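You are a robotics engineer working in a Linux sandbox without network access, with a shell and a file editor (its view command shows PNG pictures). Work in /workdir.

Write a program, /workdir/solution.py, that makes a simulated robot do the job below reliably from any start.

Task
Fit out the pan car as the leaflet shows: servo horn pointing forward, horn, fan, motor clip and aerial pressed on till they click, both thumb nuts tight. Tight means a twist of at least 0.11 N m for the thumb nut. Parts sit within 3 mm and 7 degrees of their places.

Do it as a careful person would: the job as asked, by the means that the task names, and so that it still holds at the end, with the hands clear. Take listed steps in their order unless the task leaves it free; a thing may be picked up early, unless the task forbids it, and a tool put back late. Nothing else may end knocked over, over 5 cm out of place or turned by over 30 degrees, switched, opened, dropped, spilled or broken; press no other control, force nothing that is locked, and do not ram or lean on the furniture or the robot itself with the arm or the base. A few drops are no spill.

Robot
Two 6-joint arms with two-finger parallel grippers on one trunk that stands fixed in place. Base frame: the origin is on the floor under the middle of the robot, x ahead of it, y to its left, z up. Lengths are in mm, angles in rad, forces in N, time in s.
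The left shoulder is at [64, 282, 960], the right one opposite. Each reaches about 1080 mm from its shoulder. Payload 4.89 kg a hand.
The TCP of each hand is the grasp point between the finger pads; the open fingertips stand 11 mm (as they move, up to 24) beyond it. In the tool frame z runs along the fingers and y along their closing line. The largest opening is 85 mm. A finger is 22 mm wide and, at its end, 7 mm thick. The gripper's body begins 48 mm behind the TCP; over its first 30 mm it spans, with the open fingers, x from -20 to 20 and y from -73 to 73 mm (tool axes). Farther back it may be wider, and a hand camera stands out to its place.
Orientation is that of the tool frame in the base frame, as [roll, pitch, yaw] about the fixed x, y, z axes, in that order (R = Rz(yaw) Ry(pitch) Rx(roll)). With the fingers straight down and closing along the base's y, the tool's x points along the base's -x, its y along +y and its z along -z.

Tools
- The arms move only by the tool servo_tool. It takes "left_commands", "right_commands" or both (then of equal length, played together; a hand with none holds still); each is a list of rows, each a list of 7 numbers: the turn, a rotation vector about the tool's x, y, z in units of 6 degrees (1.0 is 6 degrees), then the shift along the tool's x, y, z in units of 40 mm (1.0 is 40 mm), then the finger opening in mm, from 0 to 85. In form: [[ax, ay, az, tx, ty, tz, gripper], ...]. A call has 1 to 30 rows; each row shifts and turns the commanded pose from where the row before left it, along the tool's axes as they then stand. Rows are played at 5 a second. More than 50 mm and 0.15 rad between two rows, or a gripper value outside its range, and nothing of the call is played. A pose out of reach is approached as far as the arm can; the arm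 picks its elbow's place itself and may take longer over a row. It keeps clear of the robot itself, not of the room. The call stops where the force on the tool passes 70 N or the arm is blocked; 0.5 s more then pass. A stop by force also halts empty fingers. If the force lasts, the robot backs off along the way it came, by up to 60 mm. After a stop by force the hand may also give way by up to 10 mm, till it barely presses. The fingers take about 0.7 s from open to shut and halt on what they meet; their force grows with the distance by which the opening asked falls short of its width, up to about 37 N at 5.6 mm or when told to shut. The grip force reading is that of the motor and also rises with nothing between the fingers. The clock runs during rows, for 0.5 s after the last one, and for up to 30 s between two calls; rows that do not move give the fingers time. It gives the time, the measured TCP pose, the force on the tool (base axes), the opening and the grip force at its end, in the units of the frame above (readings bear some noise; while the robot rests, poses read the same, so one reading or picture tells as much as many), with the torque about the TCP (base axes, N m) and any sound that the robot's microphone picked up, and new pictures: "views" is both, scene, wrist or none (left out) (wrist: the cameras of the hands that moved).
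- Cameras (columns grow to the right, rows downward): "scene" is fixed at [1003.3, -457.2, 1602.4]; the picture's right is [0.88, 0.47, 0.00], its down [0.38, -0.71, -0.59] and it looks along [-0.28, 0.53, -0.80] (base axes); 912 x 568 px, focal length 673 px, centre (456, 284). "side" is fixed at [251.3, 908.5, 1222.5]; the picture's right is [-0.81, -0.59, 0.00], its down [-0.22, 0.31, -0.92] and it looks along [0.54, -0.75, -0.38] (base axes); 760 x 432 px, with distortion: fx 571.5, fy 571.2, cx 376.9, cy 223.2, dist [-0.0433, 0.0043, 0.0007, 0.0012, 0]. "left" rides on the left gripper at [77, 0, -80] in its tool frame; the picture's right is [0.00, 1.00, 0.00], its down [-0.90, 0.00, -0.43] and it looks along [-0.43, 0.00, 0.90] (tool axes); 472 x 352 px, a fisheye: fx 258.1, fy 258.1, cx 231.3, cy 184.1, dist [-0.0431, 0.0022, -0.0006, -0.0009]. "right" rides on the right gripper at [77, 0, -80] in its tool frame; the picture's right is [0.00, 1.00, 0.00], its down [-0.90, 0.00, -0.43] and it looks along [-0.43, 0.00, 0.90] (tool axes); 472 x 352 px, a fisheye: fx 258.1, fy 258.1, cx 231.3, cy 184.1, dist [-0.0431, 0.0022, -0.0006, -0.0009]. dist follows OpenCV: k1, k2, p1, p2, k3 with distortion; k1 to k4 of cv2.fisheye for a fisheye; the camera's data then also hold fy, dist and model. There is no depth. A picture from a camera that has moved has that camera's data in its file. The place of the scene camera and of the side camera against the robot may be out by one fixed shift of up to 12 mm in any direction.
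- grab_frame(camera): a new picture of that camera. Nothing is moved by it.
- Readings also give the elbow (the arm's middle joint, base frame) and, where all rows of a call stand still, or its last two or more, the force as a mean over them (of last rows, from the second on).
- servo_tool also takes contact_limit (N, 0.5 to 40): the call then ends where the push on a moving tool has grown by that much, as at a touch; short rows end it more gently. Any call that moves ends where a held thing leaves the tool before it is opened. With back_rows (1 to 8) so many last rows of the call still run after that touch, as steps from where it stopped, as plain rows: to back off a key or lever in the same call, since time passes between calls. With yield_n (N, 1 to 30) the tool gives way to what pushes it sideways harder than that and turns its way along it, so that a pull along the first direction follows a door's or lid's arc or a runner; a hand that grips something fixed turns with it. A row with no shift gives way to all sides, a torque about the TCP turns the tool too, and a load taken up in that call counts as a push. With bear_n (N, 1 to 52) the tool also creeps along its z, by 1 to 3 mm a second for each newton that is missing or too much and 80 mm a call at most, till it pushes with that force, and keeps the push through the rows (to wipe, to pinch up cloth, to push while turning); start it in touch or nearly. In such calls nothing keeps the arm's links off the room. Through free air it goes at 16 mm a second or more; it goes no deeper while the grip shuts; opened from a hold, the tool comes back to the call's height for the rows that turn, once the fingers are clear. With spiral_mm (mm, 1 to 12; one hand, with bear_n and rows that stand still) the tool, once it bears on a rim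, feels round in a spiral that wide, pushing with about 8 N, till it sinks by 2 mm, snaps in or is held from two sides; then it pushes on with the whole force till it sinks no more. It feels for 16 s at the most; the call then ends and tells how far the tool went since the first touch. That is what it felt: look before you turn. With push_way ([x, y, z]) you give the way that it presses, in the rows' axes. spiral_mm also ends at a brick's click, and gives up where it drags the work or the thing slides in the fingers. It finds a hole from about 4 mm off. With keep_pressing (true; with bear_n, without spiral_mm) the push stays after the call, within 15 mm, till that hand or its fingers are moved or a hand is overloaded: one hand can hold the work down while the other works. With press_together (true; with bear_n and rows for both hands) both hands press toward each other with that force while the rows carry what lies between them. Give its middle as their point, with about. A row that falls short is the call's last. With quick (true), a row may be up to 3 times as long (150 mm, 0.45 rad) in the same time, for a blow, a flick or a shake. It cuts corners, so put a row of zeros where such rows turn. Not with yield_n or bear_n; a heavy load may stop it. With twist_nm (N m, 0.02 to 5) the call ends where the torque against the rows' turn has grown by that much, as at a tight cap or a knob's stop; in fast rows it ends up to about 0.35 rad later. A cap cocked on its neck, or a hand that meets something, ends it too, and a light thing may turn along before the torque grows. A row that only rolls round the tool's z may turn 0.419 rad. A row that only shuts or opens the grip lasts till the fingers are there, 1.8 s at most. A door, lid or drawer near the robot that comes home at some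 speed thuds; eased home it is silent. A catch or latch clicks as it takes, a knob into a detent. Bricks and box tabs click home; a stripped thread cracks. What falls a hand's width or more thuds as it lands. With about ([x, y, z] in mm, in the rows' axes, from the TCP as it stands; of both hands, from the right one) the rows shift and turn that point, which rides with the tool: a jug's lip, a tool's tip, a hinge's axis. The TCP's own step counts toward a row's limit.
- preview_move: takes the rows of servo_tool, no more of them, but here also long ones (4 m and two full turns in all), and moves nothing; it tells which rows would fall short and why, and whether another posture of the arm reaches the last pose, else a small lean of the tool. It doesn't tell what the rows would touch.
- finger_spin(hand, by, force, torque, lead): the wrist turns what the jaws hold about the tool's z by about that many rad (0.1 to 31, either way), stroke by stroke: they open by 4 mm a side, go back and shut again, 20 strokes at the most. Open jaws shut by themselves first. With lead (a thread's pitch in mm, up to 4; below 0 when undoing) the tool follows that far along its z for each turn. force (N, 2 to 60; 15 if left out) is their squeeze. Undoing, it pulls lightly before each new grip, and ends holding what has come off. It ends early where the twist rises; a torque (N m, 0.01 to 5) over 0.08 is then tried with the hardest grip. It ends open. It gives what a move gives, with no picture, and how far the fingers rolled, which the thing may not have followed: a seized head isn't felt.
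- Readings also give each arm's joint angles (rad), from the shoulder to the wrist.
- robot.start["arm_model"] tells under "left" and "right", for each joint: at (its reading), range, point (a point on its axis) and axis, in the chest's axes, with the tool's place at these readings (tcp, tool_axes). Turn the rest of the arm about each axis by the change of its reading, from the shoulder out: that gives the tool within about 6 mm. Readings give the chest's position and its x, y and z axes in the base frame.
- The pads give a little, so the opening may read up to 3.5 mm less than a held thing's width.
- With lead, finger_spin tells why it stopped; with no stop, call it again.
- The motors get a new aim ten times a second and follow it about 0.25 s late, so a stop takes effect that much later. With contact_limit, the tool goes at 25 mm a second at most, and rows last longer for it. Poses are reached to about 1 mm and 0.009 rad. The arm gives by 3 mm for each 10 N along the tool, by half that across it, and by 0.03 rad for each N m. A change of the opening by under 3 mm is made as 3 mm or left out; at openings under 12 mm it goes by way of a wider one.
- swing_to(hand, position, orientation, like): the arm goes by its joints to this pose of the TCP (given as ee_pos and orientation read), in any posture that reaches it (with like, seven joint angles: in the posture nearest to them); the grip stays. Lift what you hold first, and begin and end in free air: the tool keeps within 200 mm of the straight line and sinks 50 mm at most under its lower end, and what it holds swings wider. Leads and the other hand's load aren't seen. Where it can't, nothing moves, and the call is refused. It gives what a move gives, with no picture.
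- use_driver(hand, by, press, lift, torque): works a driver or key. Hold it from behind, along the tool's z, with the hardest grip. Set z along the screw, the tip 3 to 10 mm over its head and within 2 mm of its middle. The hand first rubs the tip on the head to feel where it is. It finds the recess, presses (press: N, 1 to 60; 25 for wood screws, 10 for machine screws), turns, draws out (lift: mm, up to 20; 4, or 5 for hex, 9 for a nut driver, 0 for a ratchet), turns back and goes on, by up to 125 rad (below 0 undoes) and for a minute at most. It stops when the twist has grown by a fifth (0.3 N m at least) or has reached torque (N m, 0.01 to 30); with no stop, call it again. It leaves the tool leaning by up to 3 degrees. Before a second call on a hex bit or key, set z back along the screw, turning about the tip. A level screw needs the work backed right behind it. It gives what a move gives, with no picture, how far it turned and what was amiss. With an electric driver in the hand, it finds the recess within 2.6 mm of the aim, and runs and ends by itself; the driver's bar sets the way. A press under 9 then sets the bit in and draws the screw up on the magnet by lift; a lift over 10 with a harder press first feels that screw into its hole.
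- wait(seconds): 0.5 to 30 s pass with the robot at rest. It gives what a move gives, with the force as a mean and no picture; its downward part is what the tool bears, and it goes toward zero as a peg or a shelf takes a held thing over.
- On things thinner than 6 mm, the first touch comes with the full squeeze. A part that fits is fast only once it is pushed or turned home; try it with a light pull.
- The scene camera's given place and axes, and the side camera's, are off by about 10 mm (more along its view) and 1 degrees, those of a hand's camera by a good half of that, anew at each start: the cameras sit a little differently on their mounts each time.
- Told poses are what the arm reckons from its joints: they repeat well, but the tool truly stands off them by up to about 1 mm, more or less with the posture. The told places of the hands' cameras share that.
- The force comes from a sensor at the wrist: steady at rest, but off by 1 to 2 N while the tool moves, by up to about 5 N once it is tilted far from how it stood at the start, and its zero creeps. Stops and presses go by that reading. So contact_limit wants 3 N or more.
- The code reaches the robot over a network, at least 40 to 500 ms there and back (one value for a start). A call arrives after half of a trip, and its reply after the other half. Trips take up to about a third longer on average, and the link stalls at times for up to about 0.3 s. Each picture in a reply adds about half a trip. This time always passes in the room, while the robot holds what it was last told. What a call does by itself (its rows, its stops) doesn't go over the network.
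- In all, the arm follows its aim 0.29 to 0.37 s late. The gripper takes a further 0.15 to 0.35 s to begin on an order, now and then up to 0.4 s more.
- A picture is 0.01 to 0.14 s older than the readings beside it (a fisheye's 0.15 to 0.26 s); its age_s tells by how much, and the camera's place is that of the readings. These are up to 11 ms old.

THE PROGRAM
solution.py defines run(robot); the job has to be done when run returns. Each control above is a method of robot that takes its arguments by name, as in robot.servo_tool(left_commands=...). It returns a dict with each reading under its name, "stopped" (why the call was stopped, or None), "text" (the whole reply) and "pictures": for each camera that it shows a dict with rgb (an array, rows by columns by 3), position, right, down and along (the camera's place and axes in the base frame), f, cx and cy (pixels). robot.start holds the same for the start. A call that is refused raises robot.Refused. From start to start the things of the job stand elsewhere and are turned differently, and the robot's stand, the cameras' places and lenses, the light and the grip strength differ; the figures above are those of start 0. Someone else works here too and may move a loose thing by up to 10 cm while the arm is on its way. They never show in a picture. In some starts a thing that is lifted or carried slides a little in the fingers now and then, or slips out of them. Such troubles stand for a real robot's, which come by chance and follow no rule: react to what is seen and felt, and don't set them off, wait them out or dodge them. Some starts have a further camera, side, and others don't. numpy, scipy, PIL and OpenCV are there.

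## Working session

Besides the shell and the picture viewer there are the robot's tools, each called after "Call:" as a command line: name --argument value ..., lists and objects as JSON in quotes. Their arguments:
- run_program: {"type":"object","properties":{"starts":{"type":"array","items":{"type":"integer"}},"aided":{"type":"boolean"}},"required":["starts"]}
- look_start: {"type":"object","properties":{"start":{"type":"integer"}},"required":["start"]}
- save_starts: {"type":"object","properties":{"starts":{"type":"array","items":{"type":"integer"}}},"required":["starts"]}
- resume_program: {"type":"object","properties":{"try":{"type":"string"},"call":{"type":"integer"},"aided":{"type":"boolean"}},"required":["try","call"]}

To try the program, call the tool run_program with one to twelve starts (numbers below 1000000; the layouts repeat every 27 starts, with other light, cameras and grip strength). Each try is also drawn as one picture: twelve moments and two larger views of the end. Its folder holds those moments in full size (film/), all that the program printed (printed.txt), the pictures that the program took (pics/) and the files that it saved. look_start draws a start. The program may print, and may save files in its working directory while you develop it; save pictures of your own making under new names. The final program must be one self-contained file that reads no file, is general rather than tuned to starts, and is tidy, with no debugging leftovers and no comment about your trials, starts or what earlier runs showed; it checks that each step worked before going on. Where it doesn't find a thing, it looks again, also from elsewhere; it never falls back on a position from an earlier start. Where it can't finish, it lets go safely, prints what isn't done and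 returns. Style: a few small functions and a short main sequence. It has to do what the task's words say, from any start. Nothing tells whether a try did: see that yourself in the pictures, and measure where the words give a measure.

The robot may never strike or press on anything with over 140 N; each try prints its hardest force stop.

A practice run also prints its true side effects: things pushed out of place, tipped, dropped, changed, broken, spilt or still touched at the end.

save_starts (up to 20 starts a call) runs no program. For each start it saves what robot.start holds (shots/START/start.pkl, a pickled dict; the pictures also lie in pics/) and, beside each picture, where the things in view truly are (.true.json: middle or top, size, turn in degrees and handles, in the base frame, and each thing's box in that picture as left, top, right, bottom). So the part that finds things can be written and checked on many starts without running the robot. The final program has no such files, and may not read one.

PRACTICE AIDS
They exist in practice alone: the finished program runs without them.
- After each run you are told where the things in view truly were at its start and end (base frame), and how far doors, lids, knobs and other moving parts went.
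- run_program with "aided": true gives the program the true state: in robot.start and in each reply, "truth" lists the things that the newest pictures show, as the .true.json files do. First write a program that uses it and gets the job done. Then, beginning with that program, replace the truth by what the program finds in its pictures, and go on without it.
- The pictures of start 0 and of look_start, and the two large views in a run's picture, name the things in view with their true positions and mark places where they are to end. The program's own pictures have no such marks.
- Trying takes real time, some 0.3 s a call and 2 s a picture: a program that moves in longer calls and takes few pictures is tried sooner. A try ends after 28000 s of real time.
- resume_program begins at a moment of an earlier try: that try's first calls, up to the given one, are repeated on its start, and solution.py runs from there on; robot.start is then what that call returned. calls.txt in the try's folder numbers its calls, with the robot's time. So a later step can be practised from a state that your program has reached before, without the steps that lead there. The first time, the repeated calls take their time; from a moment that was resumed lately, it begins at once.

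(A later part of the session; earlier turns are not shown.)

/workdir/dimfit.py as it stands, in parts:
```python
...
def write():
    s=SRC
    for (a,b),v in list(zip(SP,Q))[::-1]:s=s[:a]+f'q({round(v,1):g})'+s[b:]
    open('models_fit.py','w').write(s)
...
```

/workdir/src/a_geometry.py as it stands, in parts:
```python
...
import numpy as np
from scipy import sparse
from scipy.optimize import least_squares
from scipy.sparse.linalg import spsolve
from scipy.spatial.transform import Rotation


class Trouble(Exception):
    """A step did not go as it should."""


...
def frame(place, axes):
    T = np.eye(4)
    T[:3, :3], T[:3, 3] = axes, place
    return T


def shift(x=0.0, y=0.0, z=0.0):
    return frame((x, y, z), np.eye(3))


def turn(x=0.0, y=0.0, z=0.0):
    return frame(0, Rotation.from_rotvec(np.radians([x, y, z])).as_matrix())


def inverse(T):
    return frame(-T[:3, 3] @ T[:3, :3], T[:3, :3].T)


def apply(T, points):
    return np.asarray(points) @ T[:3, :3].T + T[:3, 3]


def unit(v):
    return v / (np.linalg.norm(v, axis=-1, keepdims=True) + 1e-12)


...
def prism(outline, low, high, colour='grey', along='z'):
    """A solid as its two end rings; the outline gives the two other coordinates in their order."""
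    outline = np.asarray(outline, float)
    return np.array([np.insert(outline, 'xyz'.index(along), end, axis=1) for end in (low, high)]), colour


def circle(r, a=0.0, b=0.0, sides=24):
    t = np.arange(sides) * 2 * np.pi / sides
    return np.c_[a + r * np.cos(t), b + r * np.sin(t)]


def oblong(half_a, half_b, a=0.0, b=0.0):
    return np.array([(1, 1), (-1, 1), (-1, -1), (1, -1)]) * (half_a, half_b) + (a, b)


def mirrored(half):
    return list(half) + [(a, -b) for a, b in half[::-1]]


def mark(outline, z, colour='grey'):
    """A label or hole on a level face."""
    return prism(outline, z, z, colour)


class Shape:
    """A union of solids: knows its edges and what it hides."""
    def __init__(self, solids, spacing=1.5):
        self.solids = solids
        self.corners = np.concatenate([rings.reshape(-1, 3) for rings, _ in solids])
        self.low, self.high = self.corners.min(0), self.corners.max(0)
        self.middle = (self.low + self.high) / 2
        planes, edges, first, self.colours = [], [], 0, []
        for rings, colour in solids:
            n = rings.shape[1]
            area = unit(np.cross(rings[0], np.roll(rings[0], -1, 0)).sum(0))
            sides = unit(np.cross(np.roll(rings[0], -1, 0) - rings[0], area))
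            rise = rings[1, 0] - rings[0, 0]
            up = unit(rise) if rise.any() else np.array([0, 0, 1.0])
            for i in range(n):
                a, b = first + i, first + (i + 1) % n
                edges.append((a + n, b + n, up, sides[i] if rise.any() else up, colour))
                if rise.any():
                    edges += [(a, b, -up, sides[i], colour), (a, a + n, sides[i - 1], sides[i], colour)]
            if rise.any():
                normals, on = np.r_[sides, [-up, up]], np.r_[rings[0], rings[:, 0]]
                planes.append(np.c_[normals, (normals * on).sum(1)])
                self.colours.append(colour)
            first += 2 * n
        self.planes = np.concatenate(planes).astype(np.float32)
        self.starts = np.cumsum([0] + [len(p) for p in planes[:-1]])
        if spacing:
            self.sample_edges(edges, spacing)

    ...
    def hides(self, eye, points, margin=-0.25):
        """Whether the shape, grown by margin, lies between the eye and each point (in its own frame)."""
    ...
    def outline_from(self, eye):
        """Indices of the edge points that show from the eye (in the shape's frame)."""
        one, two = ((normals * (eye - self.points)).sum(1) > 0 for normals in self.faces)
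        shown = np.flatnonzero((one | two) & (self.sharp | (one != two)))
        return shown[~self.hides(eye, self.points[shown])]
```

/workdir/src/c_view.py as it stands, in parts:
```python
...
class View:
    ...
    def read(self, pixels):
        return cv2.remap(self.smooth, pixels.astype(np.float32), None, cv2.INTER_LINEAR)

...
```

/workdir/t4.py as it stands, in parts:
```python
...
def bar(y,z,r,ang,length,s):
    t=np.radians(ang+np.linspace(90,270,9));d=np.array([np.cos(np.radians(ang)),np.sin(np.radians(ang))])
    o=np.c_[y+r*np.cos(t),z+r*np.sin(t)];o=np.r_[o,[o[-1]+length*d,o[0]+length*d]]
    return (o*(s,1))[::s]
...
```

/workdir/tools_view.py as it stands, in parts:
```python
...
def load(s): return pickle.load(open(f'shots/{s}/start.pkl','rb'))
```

```bash
cd /workdir; export OMP_NUM_THREADS=1
cat > models_q.py <<'E'
def transponder():
    return [prism(oblong(q(8.9), q(10.8)), 0, q(13.6), 'red'), mark(oblong(q(7.2), q(3.7)), 13.7, 'white')]


def servo():
    top, wide, long, low, high = q(32.4), q(9.9), q(19.8), q(16), q(25)
    return [prism(oblong(wide, long), 0, low, 'purple'), prism(oblong(wide, long), low, high), prism(oblong(wide, long), high, top, 'purple'),
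            prism(oblong(q(9), q(27)), q(25.2), q(27.3), 'purple'),
            prism(circle(q(8.3), 0, q(-10)), top, q(37.6), 'purple'), prism(circle(q(2.4), 0, q(-10), 12), 37.6, q(43), 'yellow')]


def horn():
    top = q(9.3)
    return [prism(circle(q(7)), 0, top, 'white'), prism(mirrored([(4, q(5.6)), (q(24), q(3.5))]), 0, q(4.3), 'white'),
            mark(circle(q(2.8), sides=12), top), prism(circle(q(2), q(19.7), sides=8), q(7.5), q(10.5))]


def controller():
    top, fin = q(15), q(19.6)
    return ([prism(oblong(q(18.8), q(15.8)), 0, top, 'blue'), prism(oblong(q(17), q(15)), top, fin, 'blue')]
            + [prism(circle(q(1.2), x, y, 8), fin, q(23.6)) for x, y in oblong(q(11.5), q(11.5))])


def receiver():
    top = q(15.8)
    return [prism(oblong(q(17.8), q(11.8)), 0, top, 'white')] + [
        mark(oblong(q(2.9), q(1.1), x * q(13.5), y * q(2)), top, 'black') for x in (-1, 1) for y in (-3, -1, 1, 3)]


def fan():
    top = q(10)
    return ([prism(oblong(q(15), q(15)), 0, top, 'black'), mark(circle(q(13.1)), top, 'black'), mark(circle(q(4.5), sides=12), q(10), 'white')]
            + [mark(circle(q(2.1), x, y, 8), top) for x, y in oblong(q(11.5), q(11.5))])


def motor():
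    can = circle(q(18), 0, 18, 32)
    a, b = q(17), q(-20)
    return [prism(can, a, q(26), 'black', 'y'), prism(can, b, a, 'metal', 'y'), prism(can, q(-26), b, 'purple', 'y'),
            prism(circle(q(10.7), 0, 18), q(-39), q(-32), 'black', 'y')]


def clip():
    t = np.radians(np.linspace(0, 180, 13))
    inner, outer = (np.r_[[(r, 0)], np.c_[r * np.cos(t), q(1.8) + r * np.sin(t)][1:-1], [(-r, 0)]] for r in (q(18.7), q(23.3)))
    return [prism([inner[i], outer[i], outer[i + 1], inner[i + 1]], -q(6.8), q(6.8), 'red', 'y') for i in range(12)]


def battery():
    top = q(25)
    return [prism(oblong(q(23.3), q(48)), 0, top, 'yellow'), mark(oblong(q(16.8), q(40.8)), top, 'black')]


def strap():
    top, w = q(3.3), q(8)
    return ([prism(oblong(w, q(68)), 0, top, 'orange'), prism(oblong(w, q(46)), top, q(10), 'orange')]
            + [mark(circle(q(3.2), 0, y * q(60), 12), top) for y in (-1, 1)])


def nut():
    top, low = q(13), q(3)
    return [prism(circle(q(6.5)), 0, low, 'yellow'), prism(circle(q(9.2)), low, top, 'yellow'), mark(circle(q(3), sides=12), top, 'black')]


def foam():
    top = q(18)
    return ([prism(mirrored([(q(-20), q(65)), (q(-8), q(65.6)), (q(4.6), q(57)), (q(14.2), q(38)), (q(17.7), q(15))]), 0, top, 'black')]
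            + [mark(circle(q(3.2), q(-6), y * q(30), 12), top, 'black') for y in (-1, 1)])


def brace():
    top, w = q(8.8), q(8.9)
    return ([prism(mirrored([(w, q(37)), (6, q(39.8)), (-6, q(39.8)), (-w, q(37))]), 0, top, 'green')]
            + [mark(circle(q(3.6), 0, y * q(30), 12), top) for y in (-1, 1)] + [mark(circle(q(4.5), 0, y * q(14), 12), top) for y in (-1, 0, 1)])


def aerial():
    return [prism(circle(q(7.5)), 0, q(13.2), 'pink'), prism(circle(q(1.75), sides=12), 13, 78, 'pink'), prism(circle(q(2.2), sides=12), q(78), q(84.5), 'black')]


def pocket(x, y, half_x, half_y, floor, rim, wall):
    return ([prism(oblong(wall / 2, half_y, x + s * (half_x - wall / 2), y), floor, rim, 'black') for s in (-1, 1)]
            + [prism(oblong(half_x - wall, wall / 2, x, y + s * (half_y - wall / 2)), floor, rim, 'black') for s in (-1, 1)])


def car():
    deck = q(8.6)
    plate = [(q(-166.6), q(28.3)), (q(-160.3), q(39.7)), (q(-149.2), q(41.2)), (q(-79.2), q(42.4)), (q(-69.8), q(56.4)), (q(-52.6), q(67.9)), (q(-29.3), q(67.8)), (q(-19.6), q(58.2)), (q(50), q(57.5)),
             (q(91.8), q(35.9)), (q(125.5), q(34.8)), (q(136.2), q(44)), (q(167.3), q(43.8)), (q(173.3), q(29.5))]
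    block = q(19.2)
    solids = [prism(mirrored(plate), q(6), deck, 'black'), prism(oblong(q(13.6), q(17.2), q(113.4)), deck, block, 'black'),
              prism(circle(q(7.1), q(23.5), q(3.8)), deck, q(10), 'black'), prism(circle(q(2.2), q(23.5), q(3.8), 12), 10, q(22.8), 'black'),
              prism(circle(q(25), -145.7, q(27.8)), q(-38), q(-32), 'white', 'y'), prism(circle(q(3), q(-145.7), q(27.8), 12), -62, 62, 'black', 'y'),
              prism(oblong(q(11.8), q(1.5), q(-108.5), q(28.5)), deck, q(35), 'blue'), prism(oblong(q(11.8), q(1.5), q(-108.5), q(-29.3)), deck, q(21.8), 'blue')]
    solids += pocket(q(-40.5), q(0), q(26.2), q(50.3), deck, q(17), 0.2) + pocket(q(23.5), q(37.5), q(21), q(15.1), deck, q(14), 0.2)
    solids += pocket(q(23.5), q(-34.5), q(21.9), q(19.1), deck, q(14.8), 0.2) + pocket(q(71.5), q(9.9), q(13), q(23.2), deck, q(20.5), 0.2)
    solids += pocket(q(113.4), q(0), q(12), q(14), block, q(23.7), 0.2)
    for s in (-1, 1):
        solids += [prism(circle(q(4.7), q(-40.5), s * q(60), 16), deck, q(34.3), 'blue'), prism(circle(q(2.3), -40.5, s * 60, 12), 34, q(46)),
                   prism(circle(q(2.7), q(155.5), s * q(30), 12), deck, q(57), 'black'),
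                   prism(circle(q(27.8), q(-145.7), q(27.8), 32), s * q(62), s * q(96), 'black', 'y'),
                   prism(circle(q(27.8), q(112.4), q(27.8), 32), s * q(72), s * q(94), 'black', 'y'),
                   prism([(q(99), s * 18), (q(125), s * 18), (q(119), s * q(66)), (q(106), s * q(66))], q(10), q(13.5), 'black'),
                   prism(oblong(q(2.5), q(5.3), -108.5 + s * q(20.7), q(18.5)), deck, q(26.7), 'blue'),
                   prism(oblong(q(2.5), q(3.8), -108.5 + s * q(20.7), q(-18.1)), deck, q(26.7), 'blue')]
        solids += [mark(circle(q(2.3), x, s * y, 8), deck) for x, y in ((q(-160.6), q(24.2)), (q(-88.7), q(34)), (q(-74.6), q(30.1)))]
    return solids
E
python dimfit.py servo horn controller nut foam strap brace aerial clip 2>&1 | cut -c1-400
```

```text
servo med 0.41 [([689.4, 464.3, 740.0], -179.6)]
    32.4>32.6 9.9>9.7 19.8>19.7 16>15.4 25>24.5 9>8.9 27>27.0 25.2>25.2 27.3>26.8 8.3>8.3 -10>-10.2 37.6>37.6 2.4>2.2 -10>-9.8 43>42.9
horn med 0.21 [([938.2, 397.9, 740.0], -143.3)]
    9.3>9.2 7>7.0 5.6>5.6 24>23.9 3.5>3.5 4.3>4.5 2.8>2.8 2>2.1 19.7>19.8 7.5>7.4 10.5>8.8
controller med 0.53 [([670.0, 21.5, 740.0], 168.8)]
    15>15.0 19.6>19.6 18.8>18.3 15.8>15.7 17>18.2 15>14.9 1.2>1.2 23.6>23.1 11.5>11.6 11.5>11.6
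nut med 0.45 [([911.7, -200.5, 740.0], 0.2)]
    13>14.4 3>4.5 6.5>7.4 9.2>9.3 3>3.0
foam med 0.4 [([653.4, 342.2, 740.0], -120.3), ([950.0, 497.2, 740.0], 103.4)]
    18>17.3 -20>-19.9 65>64.6 -8>-7.8 65.6>65.7 4.6>4.9 57>57.3 14.2>14.6 38>38.0 17.7>17.8 15>14.5 3.2>3.7 -6>-7.0 30>29.9
strap med 0.43 [([865.1, -123.1, 740.0], 172.0)]
    3.3>4.3 8>8.0 68>67.9 46>46.6 10>10.7 3.2>3.2 60>60.1
brace med 0.37 [([823.6, 543.8, 740.0], 152.7)]
    8.8>8.5 8.9>8.9 37>35.7 39.8>39.6 39.8>39.6 37>36.0 3.6>3.6 30>29.9 4.5>4.5 14>14.0
aerial med 0.38 [([704.5, 524.2, 740.0], -0.3)]
    7.5>7.5 13.2>12.9 1.75>1.7 2.2>2.2 78>78.3 84.5>85.5
clip med 0.34 [([618.8, 221.3, 747.0], 75.7)]
    1.8>1.8 18.7>18.7 23.3>23.3 6.8>6.7 6.8>6.5
```

View /workdir/v/a.png

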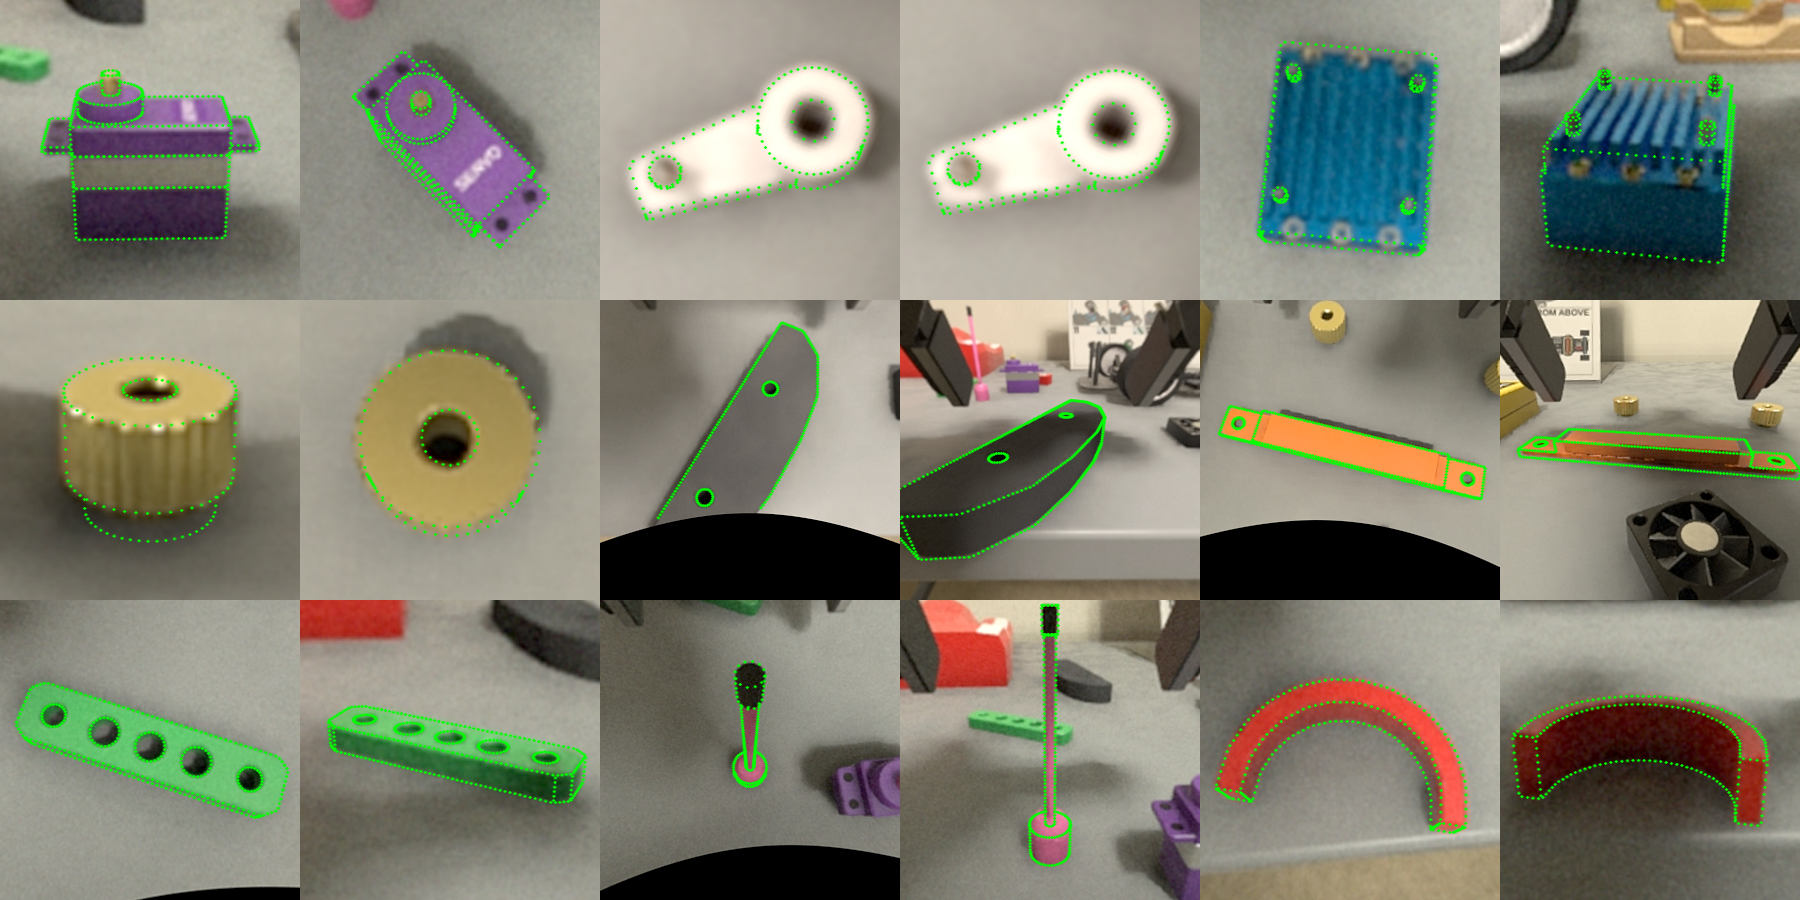

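```bash
cd /workdir; export OMP_NUM_THREADS=1; python - <<'E'
import pickle
exec(open('src/a_geometry.py').read())
F,X=pickle.load(open('parts0_right.pkl','rb'))
if not F[0].get('fixed'):
    m=pickle.load(open('fing.pkl','rb'))['0R'][1]
    T=shift(-.24,-.02,-1.21)@turn(.04,-.17,-.5)
    C=inverse(m)@inverse(T)@m
    for f in F:
        E=frame(f['C2'],f['A2'])@C;f['C2']=E[:3,3];f['A2']=E[:3,:3];f['fixed']=1
    pickle.dump((F,X),open('parts0_right.pkl','wb'))
E
python dimfit.py nut strap fan motor battery receiver transponder car 2>&1 | cut -c1-2500
```

```text
nut med 0.63 [([911.7, -200.6, 740.0], -1.4)]
    13>13.5 3>3.6 6.5>3.9 9.2>9.0 3>2.9
strap med 0.71 [([865.1, -123.1, 740.0], 171.6)]
    3.3>3.2 8>7.6 68>67.4 46>46.1 10>10.2 3.2>3.1 60>59.7
fan med 0.69 [([805.0, -137.2, 740.0], -152.9)]
    10>10.3 15>14.8 15>14.9 13.1>12.9 4.5>4.5 10>10.0 2.1>2.2 11.5>11.7 11.5>11.5
motor med 0.58 [([737.8, -216.7, 740.0], 141.2)]
    18>18.0 17>16.9 -20>-19.9 26>25.1 -26>-26.0 10.7>10.0 -39>-38.4 -32>-31.7
battery med 0.3 [([689.3, -159.9, 740.0], -93.5), ([892.1, -10.8, 740.0], -88.4)]
    25>25.0 23.3>23.0 48>47.2 16.8>16.8 40.8>39.8
receiver med 0.28 [([665.8, 104.5, 740.0], 16.2)]
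    15.8>15.8 17.8>17.8 11.8>11.8 2.9>2.9 1.1>1.1 13.5>13.5 2>2.0
transponder med 0.32 [([884.2, 353.2, 740.0], 158.6), ([976.7, 361.7, 740.0], -42.4)]
    8.9>8.9 10.8>10.8 13.6>13.4 7.2>7.3 3.7>3.8
car med 0.41 [([845.3, 215.8, 740.0], 90.0), ([847.3, 129.6, 739.9], 86.5)]
    8.6>8.4 -166.6>-166.5 28.3>28.7 -160.3>-160.3 39.7>39.7 -149.2>-148.4 41.2>41.3 -79.2>-79.1 42.4>42.4 -69.8>-69.7 56.4>56.4 -52.6>-52.5 67.9>67.9 -29.3>-29.3 67.8>67.8 -19.6>-19.6 58.2>58.2 50>50.1 57.5>57.5 91.8>92.0 35.9>35.9 125.5>125.9 34.8>35.0 136.2>136.2 44>44.0 167.3>167.2 43.8>43.8 173.3>173.3 29.5>30.1 19.2>18.4 6>8.4 13.6>13.4 17.2>16.9 113.4>113.3 7.1>7.1 23.5>23.5 3.8>4.0 10>9.2 2.2>2.3 23.5>23.6 3.8>4.0 22.8>22.6 25>25.1 27.8>27.7 -38>-38.2 -32>-32.0 3>2.8 -145.7>-145.6 27.8>27.6 11.8>11.7 1.5>1.6 -108.5>-108.5 28.5>28.7 35>37.1 11.8>11.7 1.5>1.1 -108.5>-108.6 -29.3>-29.3 21.8>21.7 -40.5>-40.2 0>-0.6 26.2>26.5 50.3>51.4 17>16.9 23.5>23.7 37.5>37.6 21>21.1 15.1>15.2 14>13.8 23.5>23.8 -34.5>-34.7 21.9>22.1 19.1>19.3 14.8>14.8 71.5>71.6 9.9>9.7 13>13.3 23.2>23.4 20.5>20.5 113.4>114.8 0>-0.7 12>12.0 14>14.1 23.7>23.8 4.7>4.7 -40.5>-40.5 60>60.0 34.3>34.2 2.3>2.2 46>46.0 2.7>2.7 155.5>155.5 30>30.0 57>55.9 27.8>27.8 -145.7>-145.6 27.8>27.8 62>61.8 96>96.2 27.8>27.8 112.4>112.5 27.8>27.9 72>71.8 94>94.1 99>96.6 125>126.4 119>118.6 66>65.1 106>106.2 66>65.5 10>13.4 13.5>13.5 2.5>2.7 5.3>5.3 20.7>20.7 18.5>18.5 26.7>26.7 2.5>2.6 3.8>3.8 20.7>20.7 -18.1>-18.1 26.7>26.5 2.3>2.7 -160.6>-160.6 24.2>24.2 -88.7>-88.6 34>34.0 -74.6>-74.6 30.1>30.1
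```

View /workdir/v/a.png

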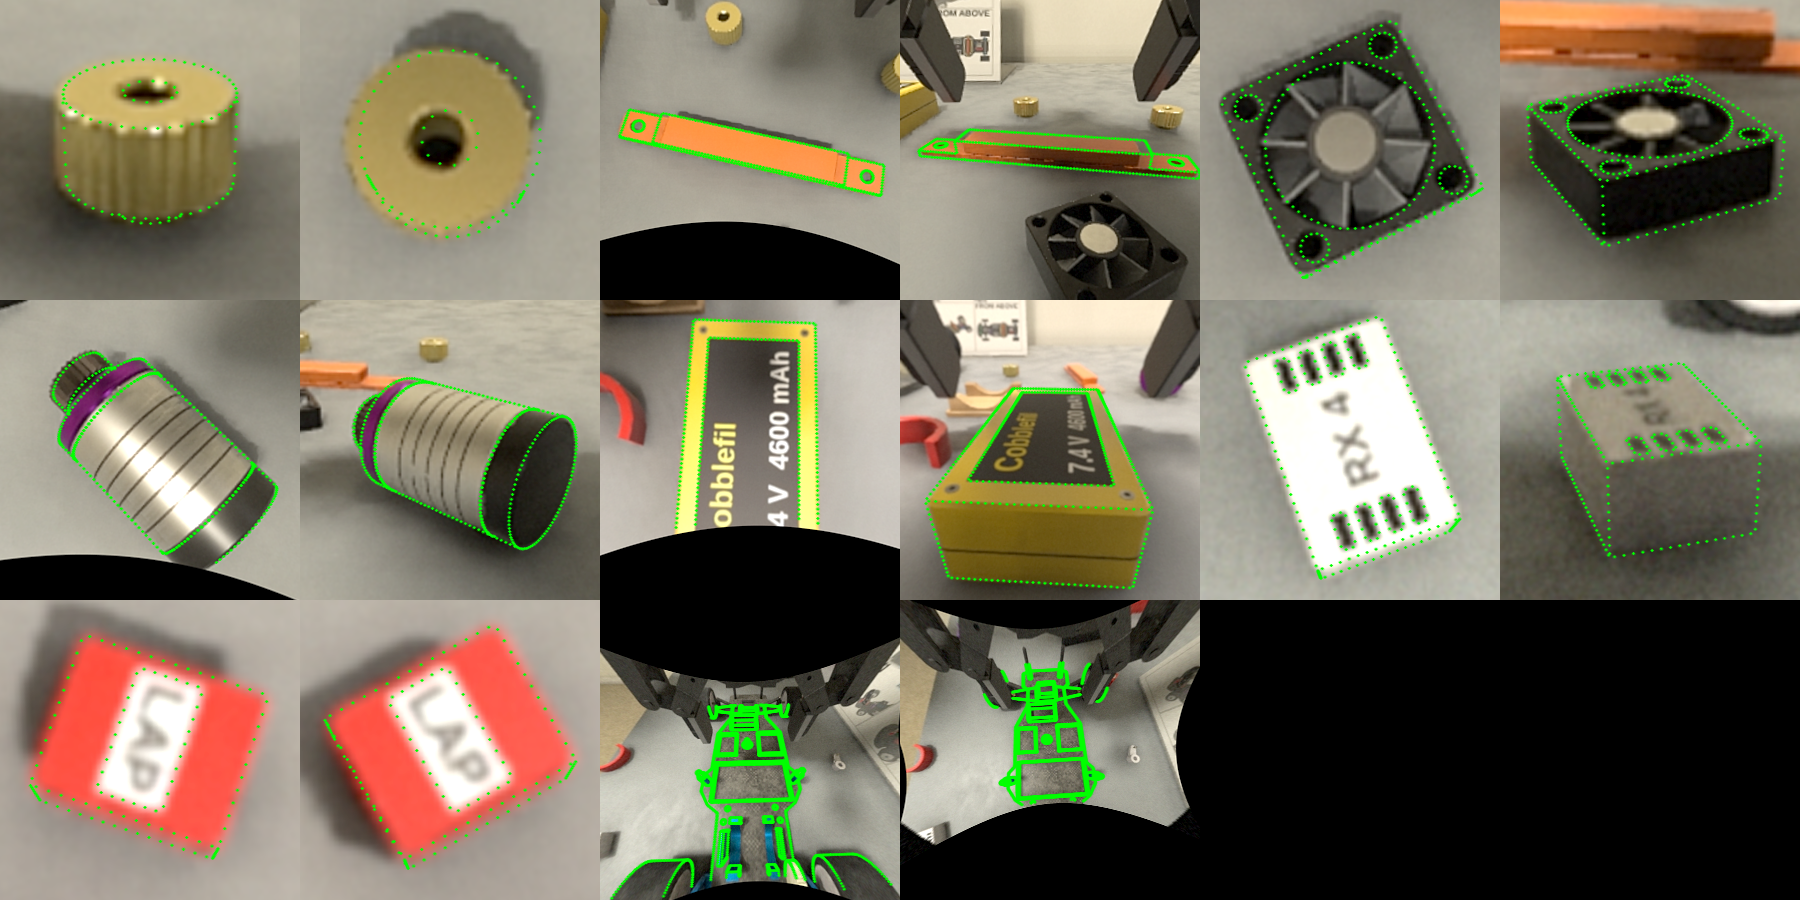

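```bash
cd /workdir
cat > src/b_models.py <<'E'

# ---------------------------------------------------------------- the things of the job

def transponder():
    return [prism(oblong(8.9, 10.8), 0, 13.6, 'red'), mark(oblong(7.2, 3.7), 13.6, 'white')]


def servo():
    body = oblong(9.8, 19.8)
    return [prism(body, 0, 15.5, 'purple'), prism(body, 15.5, 24.5), prism(body, 24.5, 32.6, 'purple'),
            prism(oblong(8.9, 27), 25.2, 27, 'purple'), prism(circle(8.3, 0, -10), 32.6, 37.6, 'purple'),
            prism(circle(2.3, 0, -10, 12), 37.6, 43, 'yellow')]


def horn():
    return [prism(circle(7), 0, 9.2, 'white'), prism(mirrored([(4, 5.6), (24, 3.5)]), 0, 4.4, 'white'),
            mark(circle(2.8, sides=12), 9.2), prism(circle(2, 19.8, sides=8), 7.4, 9)]


def controller():
    return ([prism(oblong(18.6, 15.8), 0, 15, 'blue'), prism(oblong(17, 15), 15, 19.6, 'blue')]
            + [prism(circle(1.2, x, y, 8), 19.6, 23.4) for x, y in oblong(11.6, 11.6)])


def receiver():
    return [prism(oblong(17.8, 11.8), 0, 15.8, 'white')] + [
        mark(oblong(2.9, 1.1, x, y), 15.8) for x in (-13.5, 13.5) for y in (-6, -2, 2, 6)]


def fan():
    return ([prism(oblong(15, 15), 0, 10, 'black'), mark(circle(13), 10), mark(circle(4.5, sides=12), 10, 'white')]
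            + [mark(circle(2.1, x, y, 8), 10, 'black') for x, y in oblong(11.6, 11.6)])


def motor():
    can = circle(18, 0, 18, 32)
    return [prism(can, 17, 25.5, 'black', 'y'), prism(can, -20, 17, 'grey', 'y'), prism(can, -25.5, -20, 'purple', 'y'),
            prism(circle(10.3, 0, 18), -38.6, -31.8, 'black', 'y')]


def clip():
    arc = circle(1)[1:12]
    inner, outer = (np.r_[[(r, 0)], r * arc + (0, 1.8), [(-r, 0)]] for r in (18.7, 23.3))
    return [prism([inner[i], outer[i], outer[i + 1], inner[i + 1]], -6.8, 6.8, 'red', 'y') for i in range(12)]


def battery():
    return [prism(oblong(23.2, 47.7), 0, 25, 'yellow'), mark(oblong(16.8, 40.4), 25, 'black')]


def strap():
    return ([prism(oblong(7.9, 67.8), 0, 3.2, 'orange'), prism(oblong(7.9, 46.3), 3.2, 10, 'orange')]
            + [mark(circle(3.2, 0, y, 12), 3.2) for y in (-60, 60)])


def nut():
    return [prism(circle(9.2), 3, 13, 'yellow'), prism(circle(4), 0, 3, 'yellow'), mark(circle(3, sides=12), 13)]


def foam():
    outline = mirrored([(-19.9, 64.8), (-7.8, 65.7), (4.9, 57.3), (14.6, 38), (17.8, 14.5)])
    return [prism(outline, 0, 17.6, 'black')] + [mark(circle(3.7, -7, y, 12), 17.6, 'black') for y in (-30, 30)]


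def brace():
    return ([prism(mirrored([(8.9, 36), (6, 39.7), (-6, 39.7), (-8.9, 36)]), 0, 8.6, 'green')]
            + [mark(circle(r, 0, y, 12), 8.6) for r, y in ((3.6, -30), (4.5, -14), (4.5, 0), (4.5, 14), (3.6, 30))])


def aerial():
    return [prism(circle(7.5), 0, 13, 'pink'), prism(circle(1.8, sides=12), 13, 78, 'pink'),
            prism(circle(2.2, sides=12), 78, 85, 'black')]


def pocket(x, y, half_x, half_y, floor, rim):
    return ([prism(oblong(0.1, half_y, x + s * half_x, y), floor, rim, 'black') for s in (-1, 1)]
            + [prism(oblong(half_x, 0.1, x, y + s * half_y), floor, rim, 'black') for s in (-1, 1)])


def chassis():
    """x is forward, y to the car's left, z up from the table."""
    plate = [(-166.5, 28.5), (-160.3, 39.7), (-149, 41.3), (-79.1, 42.4), (-69.7, 56.4), (-52.5, 67.9), (-29.3, 67.8),
             (-19.6, 58.2), (50, 57.5), (92, 35.9), (125.7, 35), (136.2, 44), (167.2, 43.8), (173.3, 30)]
    solids = [mark(mirrored(plate), DECK, 'black'), prism(oblong(13.5, 17, 113.4), DECK, 18.8, 'black'),
              prism(circle(7.1, 23.5, 4), DECK, 9.5, 'black'), prism(circle(2.3, 23.5, 4, 12), 9.5, 22.7, 'black'),
              prism(circle(25, -145.6, 27.8), -38.1, -32, 'white', 'y'),
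              prism(circle(2.9, -145.6, 27.8, 12), -62, 62, 'black', 'y'),
              prism(oblong(11.7, 1.5, -108.5, 28.6), DECK, 36, 'blue'),
              prism(oblong(11.7, 1.3, -108.5, -29.3), DECK, 21.7, 'blue')]
    solids += pocket(-40.5, 0, 26.3, 51, DECK, 17) + pocket(23.5, 37.5, 21, 15.1, DECK, 14)
    solids += pocket(23.5, -34.5, 22, 19.2, DECK, 14.8) + pocket(71.5, 9.9, 13.1, 23.2, DECK, 20.5)
    solids += pocket(113.4, 0, 12, 14, 18.8, 23.7)
    for s in (-1, 1):
        solids += [prism(circle(4.7, -40.5, s * 60, 16), DECK, 34.2, 'blue'),
                   prism(circle(2.3, -40.5, s * 60, 12), 34.2, 46),
                   prism(circle(2.7, 155.5, s * 30, 12), DECK, 56.5, 'black'),
                   prism(circle(27.8, -145.6, 27.8, 32), s * 62, s * 96.2, 'black', 'y'),
                   prism(circle(27.8, 112.5, 27.8, 32), s * 72, s * 94, 'black', 'y'),
                   prism([(97, s * 18), (126, s * 18), (118.6, s * 65.3), (106, s * 65.3)], 13, 13.5, 'black'),
                   prism(oblong(2.6, 5.3, -108.5 + s * 20.7, 18.5), DECK, 26.7, 'blue'),
                   prism(oblong(2.6, 3.8, -108.5 + s * 20.7, -18.1), DECK, 26.7, 'blue')]
        solids += [mark(circle(2.6, x, s * y, 8), DECK) for x, y in ((-160.6, 24.2), (-88.6, 34), (-74.6, 30.1))]
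    return solids


def fingertip(opening):
    """How far the fingertips stand beyond the TCP."""
    return np.sqrt(57.5 ** 2 - (opening / 2 - 5.5) ** 2) - 33


def gripper(opening):
    """The fingers and their links, in the tool frame."""
    def link(y, z, radius, to_y, to_z):
        ends = np.r_[circle(radius, y, z, 16), circle(radius, to_y, to_z, 16)]
        return cv2.convexHull(np.float32(ends))[:, 0]

    y, z = opening / 2, fingertip(opening)
    pad = [(10.8, z - 37.2), (10.8, z - 3), (8, z - 0.1), (-8, z - 0.1), (-10.8, z - 3), (-10.8, z - 37.2)]
    solids = []
    for s in (-1, 1):
        solids += [prism(pad, s * (y + 0.2), s * (y + 1.8), 'black', 'y'), prism(pad, s * (y + 1.8), s * (y + 7), 'grey', 'y'),
                   prism(link(s * (y + 8.5), z - 44.3, 6.2, s * 13.2, -77), -10.8, 10.8, 'black', 'x'),
                   prism(link(s * (y + 25.7), z - 51.4, 6, s * (45 + 0.42 * y), -84), -11.8, 11.8, 'black', 'x')]
    return solids


def gripper_bulk(opening):
    """Boxes round the whole hand, camera and wrist included, in the tool frame."""
    y, z = opening / 2, fingertip(opening)
    solids = [prism(oblong(20, 30), -80, -47), prism(circle(44, sides=8), -290, -78),
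              prism(oblong(20, 46, 81), -112, -84), prism(oblong(14, 25, -58), -135, -85)]
    for s in (-1, 1):
        solids += [prism(oblong(11, 3.8, 0, s * (y + 3.8)), z - 38, z), prism(oblong(8, 3, 0, s * (y + 10)), z - 38, z - 9),
                   prism(oblong(15, 16, 0, s * (y + 16)), z - 60, z - 38), prism(oblong(20, 16, 0, s * (30 + 0.3 * y)), -100, z - 60)]
    return solids
E
```

```text
(no output)
```

```bash
cd /workdir; export OMP_NUM_THREADS=1; cat >> src/b_models.py <<'E'


@dataclass(eq=False)
class Part:
    """A part: its seat on the car, how deep it goes in, how it is fastened and where it can be pinched."""
    name: str
    shape: Shape
    seat: tuple
    entry: float
    symmetry: int
    pinches: list
    fastening: str = ''
    pose: np.ndarray = None
    fitted: bool = False

    def twins(self, T):
        """The poses in which the part looks as it does at T."""
        return [T @ turn(z=360 * i / self.symmetry) for i in range(self.symmetry)]


def parts_list():
    """The parts in the leaflet's order. A pinch is a centre, a closing axis and a width."""
    def block(z, x, y):
        return [((0, 0, z), 'x', x), ((0, 0, z), 'y', y)]

    def bar(z, x):
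        return [((0, 0, z), 'x', x)]

    return [
        Part('transponder', Shape(transponder()), (113.4, 0, 19), 5, 2, block(8, 17.8, 21.6)),
        Part('servo', Shape(servo()), (71.5, 9.9, DECK), 12, 1, bar(20, 19.6)),
        Part('horn', Shape(horn(), 1), (71.5, 0, 46.1), 6, 1, [((0, 0, 5), 'y', 14)], 'press'),
        Part('speed controller', Shape(controller()), (23.5, -34.5, DECK), 6.5, 2, block(11, 37.2, 31.6)),
        Part('receiver', Shape(receiver()), (23.5, 37.5, DECK), 5.5, 2, block(10, 35.6, 23.6)),
        Part('fan', Shape(fan()), (23.5, -34.5, 28.1), 4, 4, bar(5, 30), 'press'),
        Part('motor', Shape(motor()), (-108.5, 0, 9.8), 26, 1, bar(18, 36)),
        Part('motor clip', Shape(clip()), (-108.5, 18.5, 26), 10, 2, bar(3, 46.6) + [((0, 0, 21), 'y', 13.6)], 'press'),
        Part('battery', Shape(battery(), 2), (-40.5, 0, DECK), 8.5, 2, bar(14, 46.4)),
        Part('strap', Shape(strap(), 2), (-40.5, 0, 34.2), 12, 2, bar(5, 15.8)),
        Part('left thumb nut', Shape(nut(), 1), (-40.5, 60, 37.4), 8.6, 24, bar(8, 18.4), 'screw'),
        Part('right thumb nut', Shape(nut(), 1), (-40.5, -60, 37.4), 8.6, 24, bar(8, 18.4), 'screw'),
        Part('foam bumper', Shape(foam(), 2), (162.5, 0, DECK), 48, 1, [((-1, 0, 9), 'x', 37.7)]),
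        Part('brace', Shape(brace()), (155.5, 0, 26.1), 30.5, 2, bar(4.3, 17.8)),
        Part('aerial', Shape(aerial()), (23.5, 4, 9.5), 13, 24, bar(22, 3.6) + bar(7, 15), 'press')]
E
python - <<'E'
s=open('/workdir/src/a_geometry.py').read()
s=s.replace("from scipy import sparse\nfrom scipy.optimize import least_squares\nfrom scipy.sparse.linalg import spsolve\n","")
s=s.replace("\n\nclass Trouble","\nTABLE = 740.0\nDECK = 8.5\n\n\nclass Trouble")
s=s.replace("self.planes = np.concatenate(planes).astype(np.float32)","self.planes = np.concatenate(planes).astype(np.float32)")
open('/workdir/src/a_geometry.py','w').write(s)
E
cat > src/c_view.py <<'E'

# ---------------------------------------------------------------- measuring in pictures

def stress_hue(change):
    """Weighs a change of colour a little more than a change of brightness."""
    return 1.3 * change - 0.4 * change.mean(-1, keepdims=True)


class View:
    """A hand camera's picture, with the camera's pose and the posed shapes that stand in its way."""

    def __init__(self, picture, eye, blockers=()):
        self.picture, self.rgb = picture, picture['rgb']
        self.focal, self.centre = np.array([picture['f'], picture['fy']]), np.array([picture['cx'], picture['cy']])
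        self.bend = np.r_[picture['dist'][::-1], 1]
        self.eye, self.blockers = eye, list(blockers)
        self.smooth = cv2.GaussianBlur(self.rgb.astype(np.float32), (0, 0), 0.7)
        dx, dy = (stress_hue(cv2.Sobel(self.smooth, -1, *order, scale=1 / 8)) for order in ((1, 0), (0, 1)))
        tensor = np.dstack([(dx * dx).sum(-1), (dx * dy).sum(-1), (dy * dy).sum(-1)])
        self.tensor = cv2.GaussianBlur(tensor / (4 + 0.06 * self.smooth.mean(-1, keepdims=True)) ** 2, (0, 0), 0.8)

    def project(self, points):
        local = apply(inverse(self.eye), points)
        r = np.hypot(local[..., 0], local[..., 1]) + 1e-9
        angle = np.arctan2(r, local[..., 2])
        return self.centre + self.focal * local[..., :2] * (angle * np.polyval(self.bend, angle ** 2) / r)[..., None]

    def inside(self, pixels, border=5):
        size = np.array(self.rgb.shape[1::-1])
        return (((pixels > border) & (pixels < size - 1 - border)).all(-1)
                & (np.linalg.norm(pixels - self.centre, axis=-1) < 0.52 * size[0] - border))

    def sees(self, points, others=()):
        seen = self.inside(self.project(points))
        for shape, T in self.blockers + list(others):
            back = inverse(T)
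            seen[seen] = ~shape.hides(apply(back, self.eye[:3, 3]), apply(back, points[seen]), margin=0.6)
        return seen


def sample(image, pixels):
    return cv2.remap(image, pixels.astype(np.float32), None, cv2.INTER_LINEAR)


class Edges:
    """The edge points of a posed shape that show in a view."""

    def __init__(self, view, shape, T, others=()):
        index = shape.outline_from(apply(inverse(T), view.eye[:3, 3]))
        index = index[view.sees(apply(T, shape.points[index]), others)]
        if len(index) < 8:
            raise Trouble('too little of it shows')
        self.view, self.points = view, shape.points[index]
        self.pixels = self.at(T)
        self.along = unit(view.project(apply(T, self.points + 0.1 * shape.tangents[index])) - self.pixels)
        self.across = self.along[:, ::-1] * (1, -1)

    def at(self, T):
        return self.view.project(apply(T, self.points))

    def strength(self, pixels):
        """The mean contrast across the edges, for each set of places in the picture."""
        u, v = self.across.T
        square = (sample(self.view.tensor, pixels) * np.c_[u * u, 2 * u * v, v * v].astype(np.float32)).sum(-1)
        return (square / (1 + square)).mean(-1)

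    def peaks(self, reach):
        """For each point the offset in pixels of the strong edge near it, and that edge's weight."""
        steps = np.arange(-reach - 0.5, reach + 1, 0.5)
        lines = self.pixels[:, None] + steps[:, None] * self.across[:, None]
        colours = sum(sample(self.view.smooth, lines + k * self.along[:, None]) for k in (-1.5, 0, 1.5)) / 3
        change = np.linalg.norm(stress_hue(colours[:, 2:] - colours[:, :-2]), axis=-1)
        c, steps = change / (4 + 0.06 * colours.mean((1, 2)))[:, None], steps[2:-2]
        crest = (c[:, 1:-1] >= c[:, :-2]) & (c[:, 1:-1] > c[:, 2:])
        best = (crest * np.minimum(c[:, 1:-1], 3) * np.exp(-(steps / reach) ** 2)).argmax(1)
        before, at, after = (c[np.arange(len(c)), best + k] for k in range(3))
        fine = np.clip(0.25 * (after - before) / np.maximum(2 * at - before - after, 1e-6), -0.25, 0.25)
        return steps[best] + fine, crest.any(1) * at ** 2 / (1 + at ** 2)


def fit(shape, T, view, spread, axes=np.eye(3), others=()):
    """Lays the shape's edges on the picture's; returns the pose and the share of its edges that were met.

    spread tells how far T may be off: along the given axes, then about them.
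    """
    pivot, spread = frame(apply(T, shape.middle), axes), np.array(spread, float)

    def posed(x):
        return pivot @ shift(*(x * spread)[:3]) @ turn(*(x * spread)[3:]) @ inverse(pivot) @ T

    def linearise(x):
        edges = Edges(view, shape, posed(x), others)
        return edges, np.stack([(edges.at(posed(x + 0.01 * d)) - edges.pixels) / 0.01 for d in np.eye(6)])

    x = np.zeros(6)
    for scale in (1.3, 0.4):
        edges, motion = linearise(x)
        steps = scale * np.r_[np.zeros((1, 6)), np.random.default_rng(0).normal(size=(1500, 6))]
        merit = edges.strength(edges.pixels + np.tensordot(steps, motion, 1))
        x = x + steps[np.argmax(merit - 0.001 * ((x + steps) ** 2).sum(1))]
    for reach in (3, 2, 2, 1.5):
        edges, motion = linearise(x)
        slopes, (offsets, weights), step = (motion * edges.across).sum(-1), edges.peaks(reach), np.zeros(6)
        for _ in range(6):
            trust = weights / (1 + (4 * (offsets - step @ slopes) / reach) ** 2)
            step = np.linalg.solve((slopes * trust) @ slopes.T + np.eye(6), (slopes * trust) @ offsets - x)
        x = x + step
    return posed(x), trust.mean()
E
cat > lib.py <<'E'
import glob,pickle,json,time,sys
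exec(compile(''.join(open(f).read() for f in sorted(glob.glob('/workdir/src/[a-y]_*.py'))),'src','exec'))
np.set_printoptions(suppress=True,linewidth=200,precision=2)
def overlay(v,items,c,half,n=360,gam=0.7):
    c=np.asarray(c,float);d=c-v.eye[:3,3];L=np.linalg.norm(d);d/=L
    r=unit(v.eye[:3,0]-d*(d@v.eye[:3,0]));dn=np.cross(d,r);a=np.linspace(-half,half,n)
    qq=v.project(c+a[None,:,None]*r+a[:,None,None]*dn).astype(np.float32)
    im=cv2.remap(v.rgb[:,:,::-1],qq,None,cv2.INTER_CUBIC);im=(np.clip(im/230.,0,1)**gam*255).astype(np.uint8)
    for k,(sh,T) in enumerate(items):
        try:e=Edges(v,sh,T,[o for j,o in enumerate(items) if j!=k])
        except Trouble:continue
        D=apply(T,e.points)-v.eye[:3,3];D=D[D@d>1];D=D*(L/(D@d))[:,None]
        for x,y in zip(D@r,D@dn):
            if max(abs(x),abs(y))<half:cv2.circle(im,(int(round((x+half)/2/half*(n-1)*16)),int(round((y+half)/2/half*(n-1)*16))),12,[(0,255,0),(0,255,255),(255,0,255)][k%3],-1,cv2.LINE_AA,4)
    return im
def sheet(ims,cols,name='v/a.png'):
    ims=list(ims)
    while len(ims)%cols:ims.append(ims[0]*0)
    cv2.imwrite(name,np.vstack([np.hstack(ims[i:i+cols]) for i in range(0,len(ims),cols)]))
E
cat > t5.py <<'E'
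from lib import *
MOUNT=frame((77,0,-80),[[0,-.9031,-.4294],[1,0,0],[0,-.4294,.9031]])
D=pickle.load(open('fing.pkl','rb'));G=Shape(gripper(85),1.0)
def calib(cam):
    v=View(cam,MOUNT);T=np.eye(4)
    for sp in([4,4,4,.3,.3,.3],[2,2,2,.5,.5,.5],[1,1,1,.5,.5,.5]):T,q=fit(G,T,v,sp)
    return inverse(T)@MOUNT,q
rv=lambda T:np.r_[T[:3,3],np.degrees(Rotation.from_matrix(T[:3,:3]).as_rotvec())]
for k in D:
    t=time.time();m,q=calib(D[k][0]);print(k,rv(m@inverse(D[k][1])),q,time.time()-t)
for s in range(27):
    st=pickle.load(open(f'shots/{s}/start.pkl','rb'))
    print(s,*[(rv(inverse(MOUNT)@m),round(q,2)) for m,q in (calib(st['pictures'][h]) for h in('left','right'))])
E
python t5.py | sed 's/array//g;s/np.float..//g'
```

```text
0L [-0.04 -0.02  0.03  0.06 -0.02  0.1 ] 0.6127405810923923 0.31360912322998047
22L [ 0.06 -0.04  0.1  -0.05  0.04 -0.03] 0.532360160555074 0.28292107582092285
0R [ 0.24  0.02  1.26 -0.07  0.15  0.47] 0.5972946067414433 0.2672100067138672
0 (([ 2.69, -0.76, -8.41, -0.35,  0.01, -0.05]), (0.58)) (([-0.71, -0.17,  2.1 ,  0.47,  0.33, -0.08]), (0.58))
1 (([ 1.74, -8.85,  0.97, -0.13, -0.69,  0.97]), (0.19)) (([-3.04, -1.04, -5.69,  0.37, -0.5 ,  0.37]), (0.5))
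2 (([ 4.36, -0.54,  5.59,  0.52, -0.13,  0.07]), (0.59)) (([-2.72, -2.01, 11.14, -0.08,  0.08,  0.32]), (0.55))
3 (([ 4.38,  1.33, -1.12,  0.45,  0.67, -0.79]), (0.54)) (([ 2.47,  2.04,  3.53, -0.37, -0.25,  0.09]), (0.52))
4 (([-0.1 ,  0.53,  4.92, -0.51,  0.04,  0.09]), (0.5)) (([-0.06, -1.35,  1.19,  0.21, -0.07, -0.2 ]), (0.57))
5 (([ 4.12, -0.83,  2.89,  0.13, -0.02, -0.11]), (0.56)) (([ 0.96, -0.18, -1.07,  0.04, -0.11, -0.57]), (0.6))
6 (([ -1.32,  -0.7 , -13.79,   0.21,   0.49,  -0.03]), (0.49)) (([ 2.01, -0.33, -7.83, -0.29, -0.04, -0.  ]), (0.59))
7 (([-1.58,  0.12, -2.31, -0.31,  0.59,  0.06]), (0.62)) (([ 2.13, -0.78,  1.58, -0.09,  0.13, -0.19]), (0.59))
8 (([-2.63, -0.06, -8.87, -0.13,  0.47, -0.28]), (0.59)) (([-8.17, -1.3 , -4.39, -0.27, -0.44,  0.44]), (0.49))
9 (([ 0.23, -3.52,  2.45, -0.65,  0.06, -0.24]), (0.56)) (([ 2.66, -2.73, -2.92,  0.23,  0.12, -0.1 ]), (0.57))
10 (([ 3.7 ,  1.15,  0.31, -0.73,  0.32, -0.08]), (0.56)) (([ 5.49, -6.06, -0.4 ,  0.2 ,  0.  ,  0.22]), (0.54))
11 (([ 0.72,  7.41, 13.16,  0.29,  0.24, -0.02]), (0.47)) (([-0.37, -2.52, -4.25,  0.2 ,  0.25, -0.34]), (0.49))
12 (([ 2.76, -7.79, -8.36, -0.49,  0.71,  0.25]), (0.6)) (([ 1.61,  1.59, -3.23, -0.24,  0.35,  0.57]), (0.59))
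13 (([ 1.67,  6.98, -1.12,  0.17, -0.14, -0.15]), (0.55)) (([ 3.05,  4.64,  6.41, -0.13,  0.47, -0.1 ]), (0.55))
14 (([ 8.97,  0.34, -3.3 ,  0.4 , -0.18, -0.54]), (0.56)) (([ 0.62,  4.64, 10.37, -0.88,  0.81,  0.29]), (0.45))
15 (([ 1.71,  1.86,  5.53, -0.42,  0.61, -0.63]), (0.56)) (([-1.55, -3.79, -6.16, -0.4 , -0.07, -0.23]), (0.6))
16 (([ 4.28,  1.13,  7.9 ,  0.19, -0.07,  0.58]), (0.58)) (([ 0.27, -0.82,  0.98, -0.18, -0.07,  0.26]), (0.55))
17 (([-0.97,  1.55,  7.21,  0.21, -0.63,  0.49]), (0.56)) (([-1.53, -1.35, -5.89, -0.28, -0.06, -0.12]), (0.6))
18 (([ 3.5 ,  1.47, -4.06,  0.03,  0.07, -0.19]), (0.58)) (([ 4.06,  3.94,  8.93,  0.34, -0.25,  0.05]), (0.46))
19 (([ 4.86, -0.28,  6.43,  0.61, -0.23,  0.07]), (0.55)) (([-4.87, -2.5 ,  0.35, -0.09, -0.67, -0.18]), (0.59))
20 (([-0.2 , -1.48,  9.33, -0.31,  0.23, -0.09]), (0.58)) (([-2.33, -5.72,  1.75, -0.17,  0.1 , -0.17]), (0.57))
21 (([-3.24,  4.97,  5.66, -0.13, -0.16,  0.04]), (0.55)) (([-3.63, -0.88, 13.7 ,  0.21,  0.04,  0.02]), (0.54))
22 (([ 0.29,  2.53,  3.7 ,  0.25, -0.17,  0.13]), (0.54)) (([ 7.45,  3.41,  8.28,  0.32,  0.37, -0.42]), (0.53))
23 (([ 0.61, -3.56, -9.47, -0.14,  0.68,  0.16]), (0.56)) (([-0.74,  3.92,  3.25,  0.1 , -0.16,  0.25]), (0.53))
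24 (([-2.82, -5.77, -4.8 ,  0.04,  0.33,  0.12]), (0.58)) (([ -0.32,   5.25, -14.05,  -0.25,   0.16,   0.27]), (0.55))
25 (([-1.63,  1.27,  2.74,  0.05, -0.2 , -0.63]), (0.58)) (([-0.97,  2.09,  3.21,  0.41,  0.18, -0.37]), (0.57))
26 (([  1.24, -13.73,   8.47,  -0.92,   0.83,  -2.8 ]), (0.27)) (([-1.48,  4.11,  9.38,  0.24,  0.01, -0.64]), (0.53))
```

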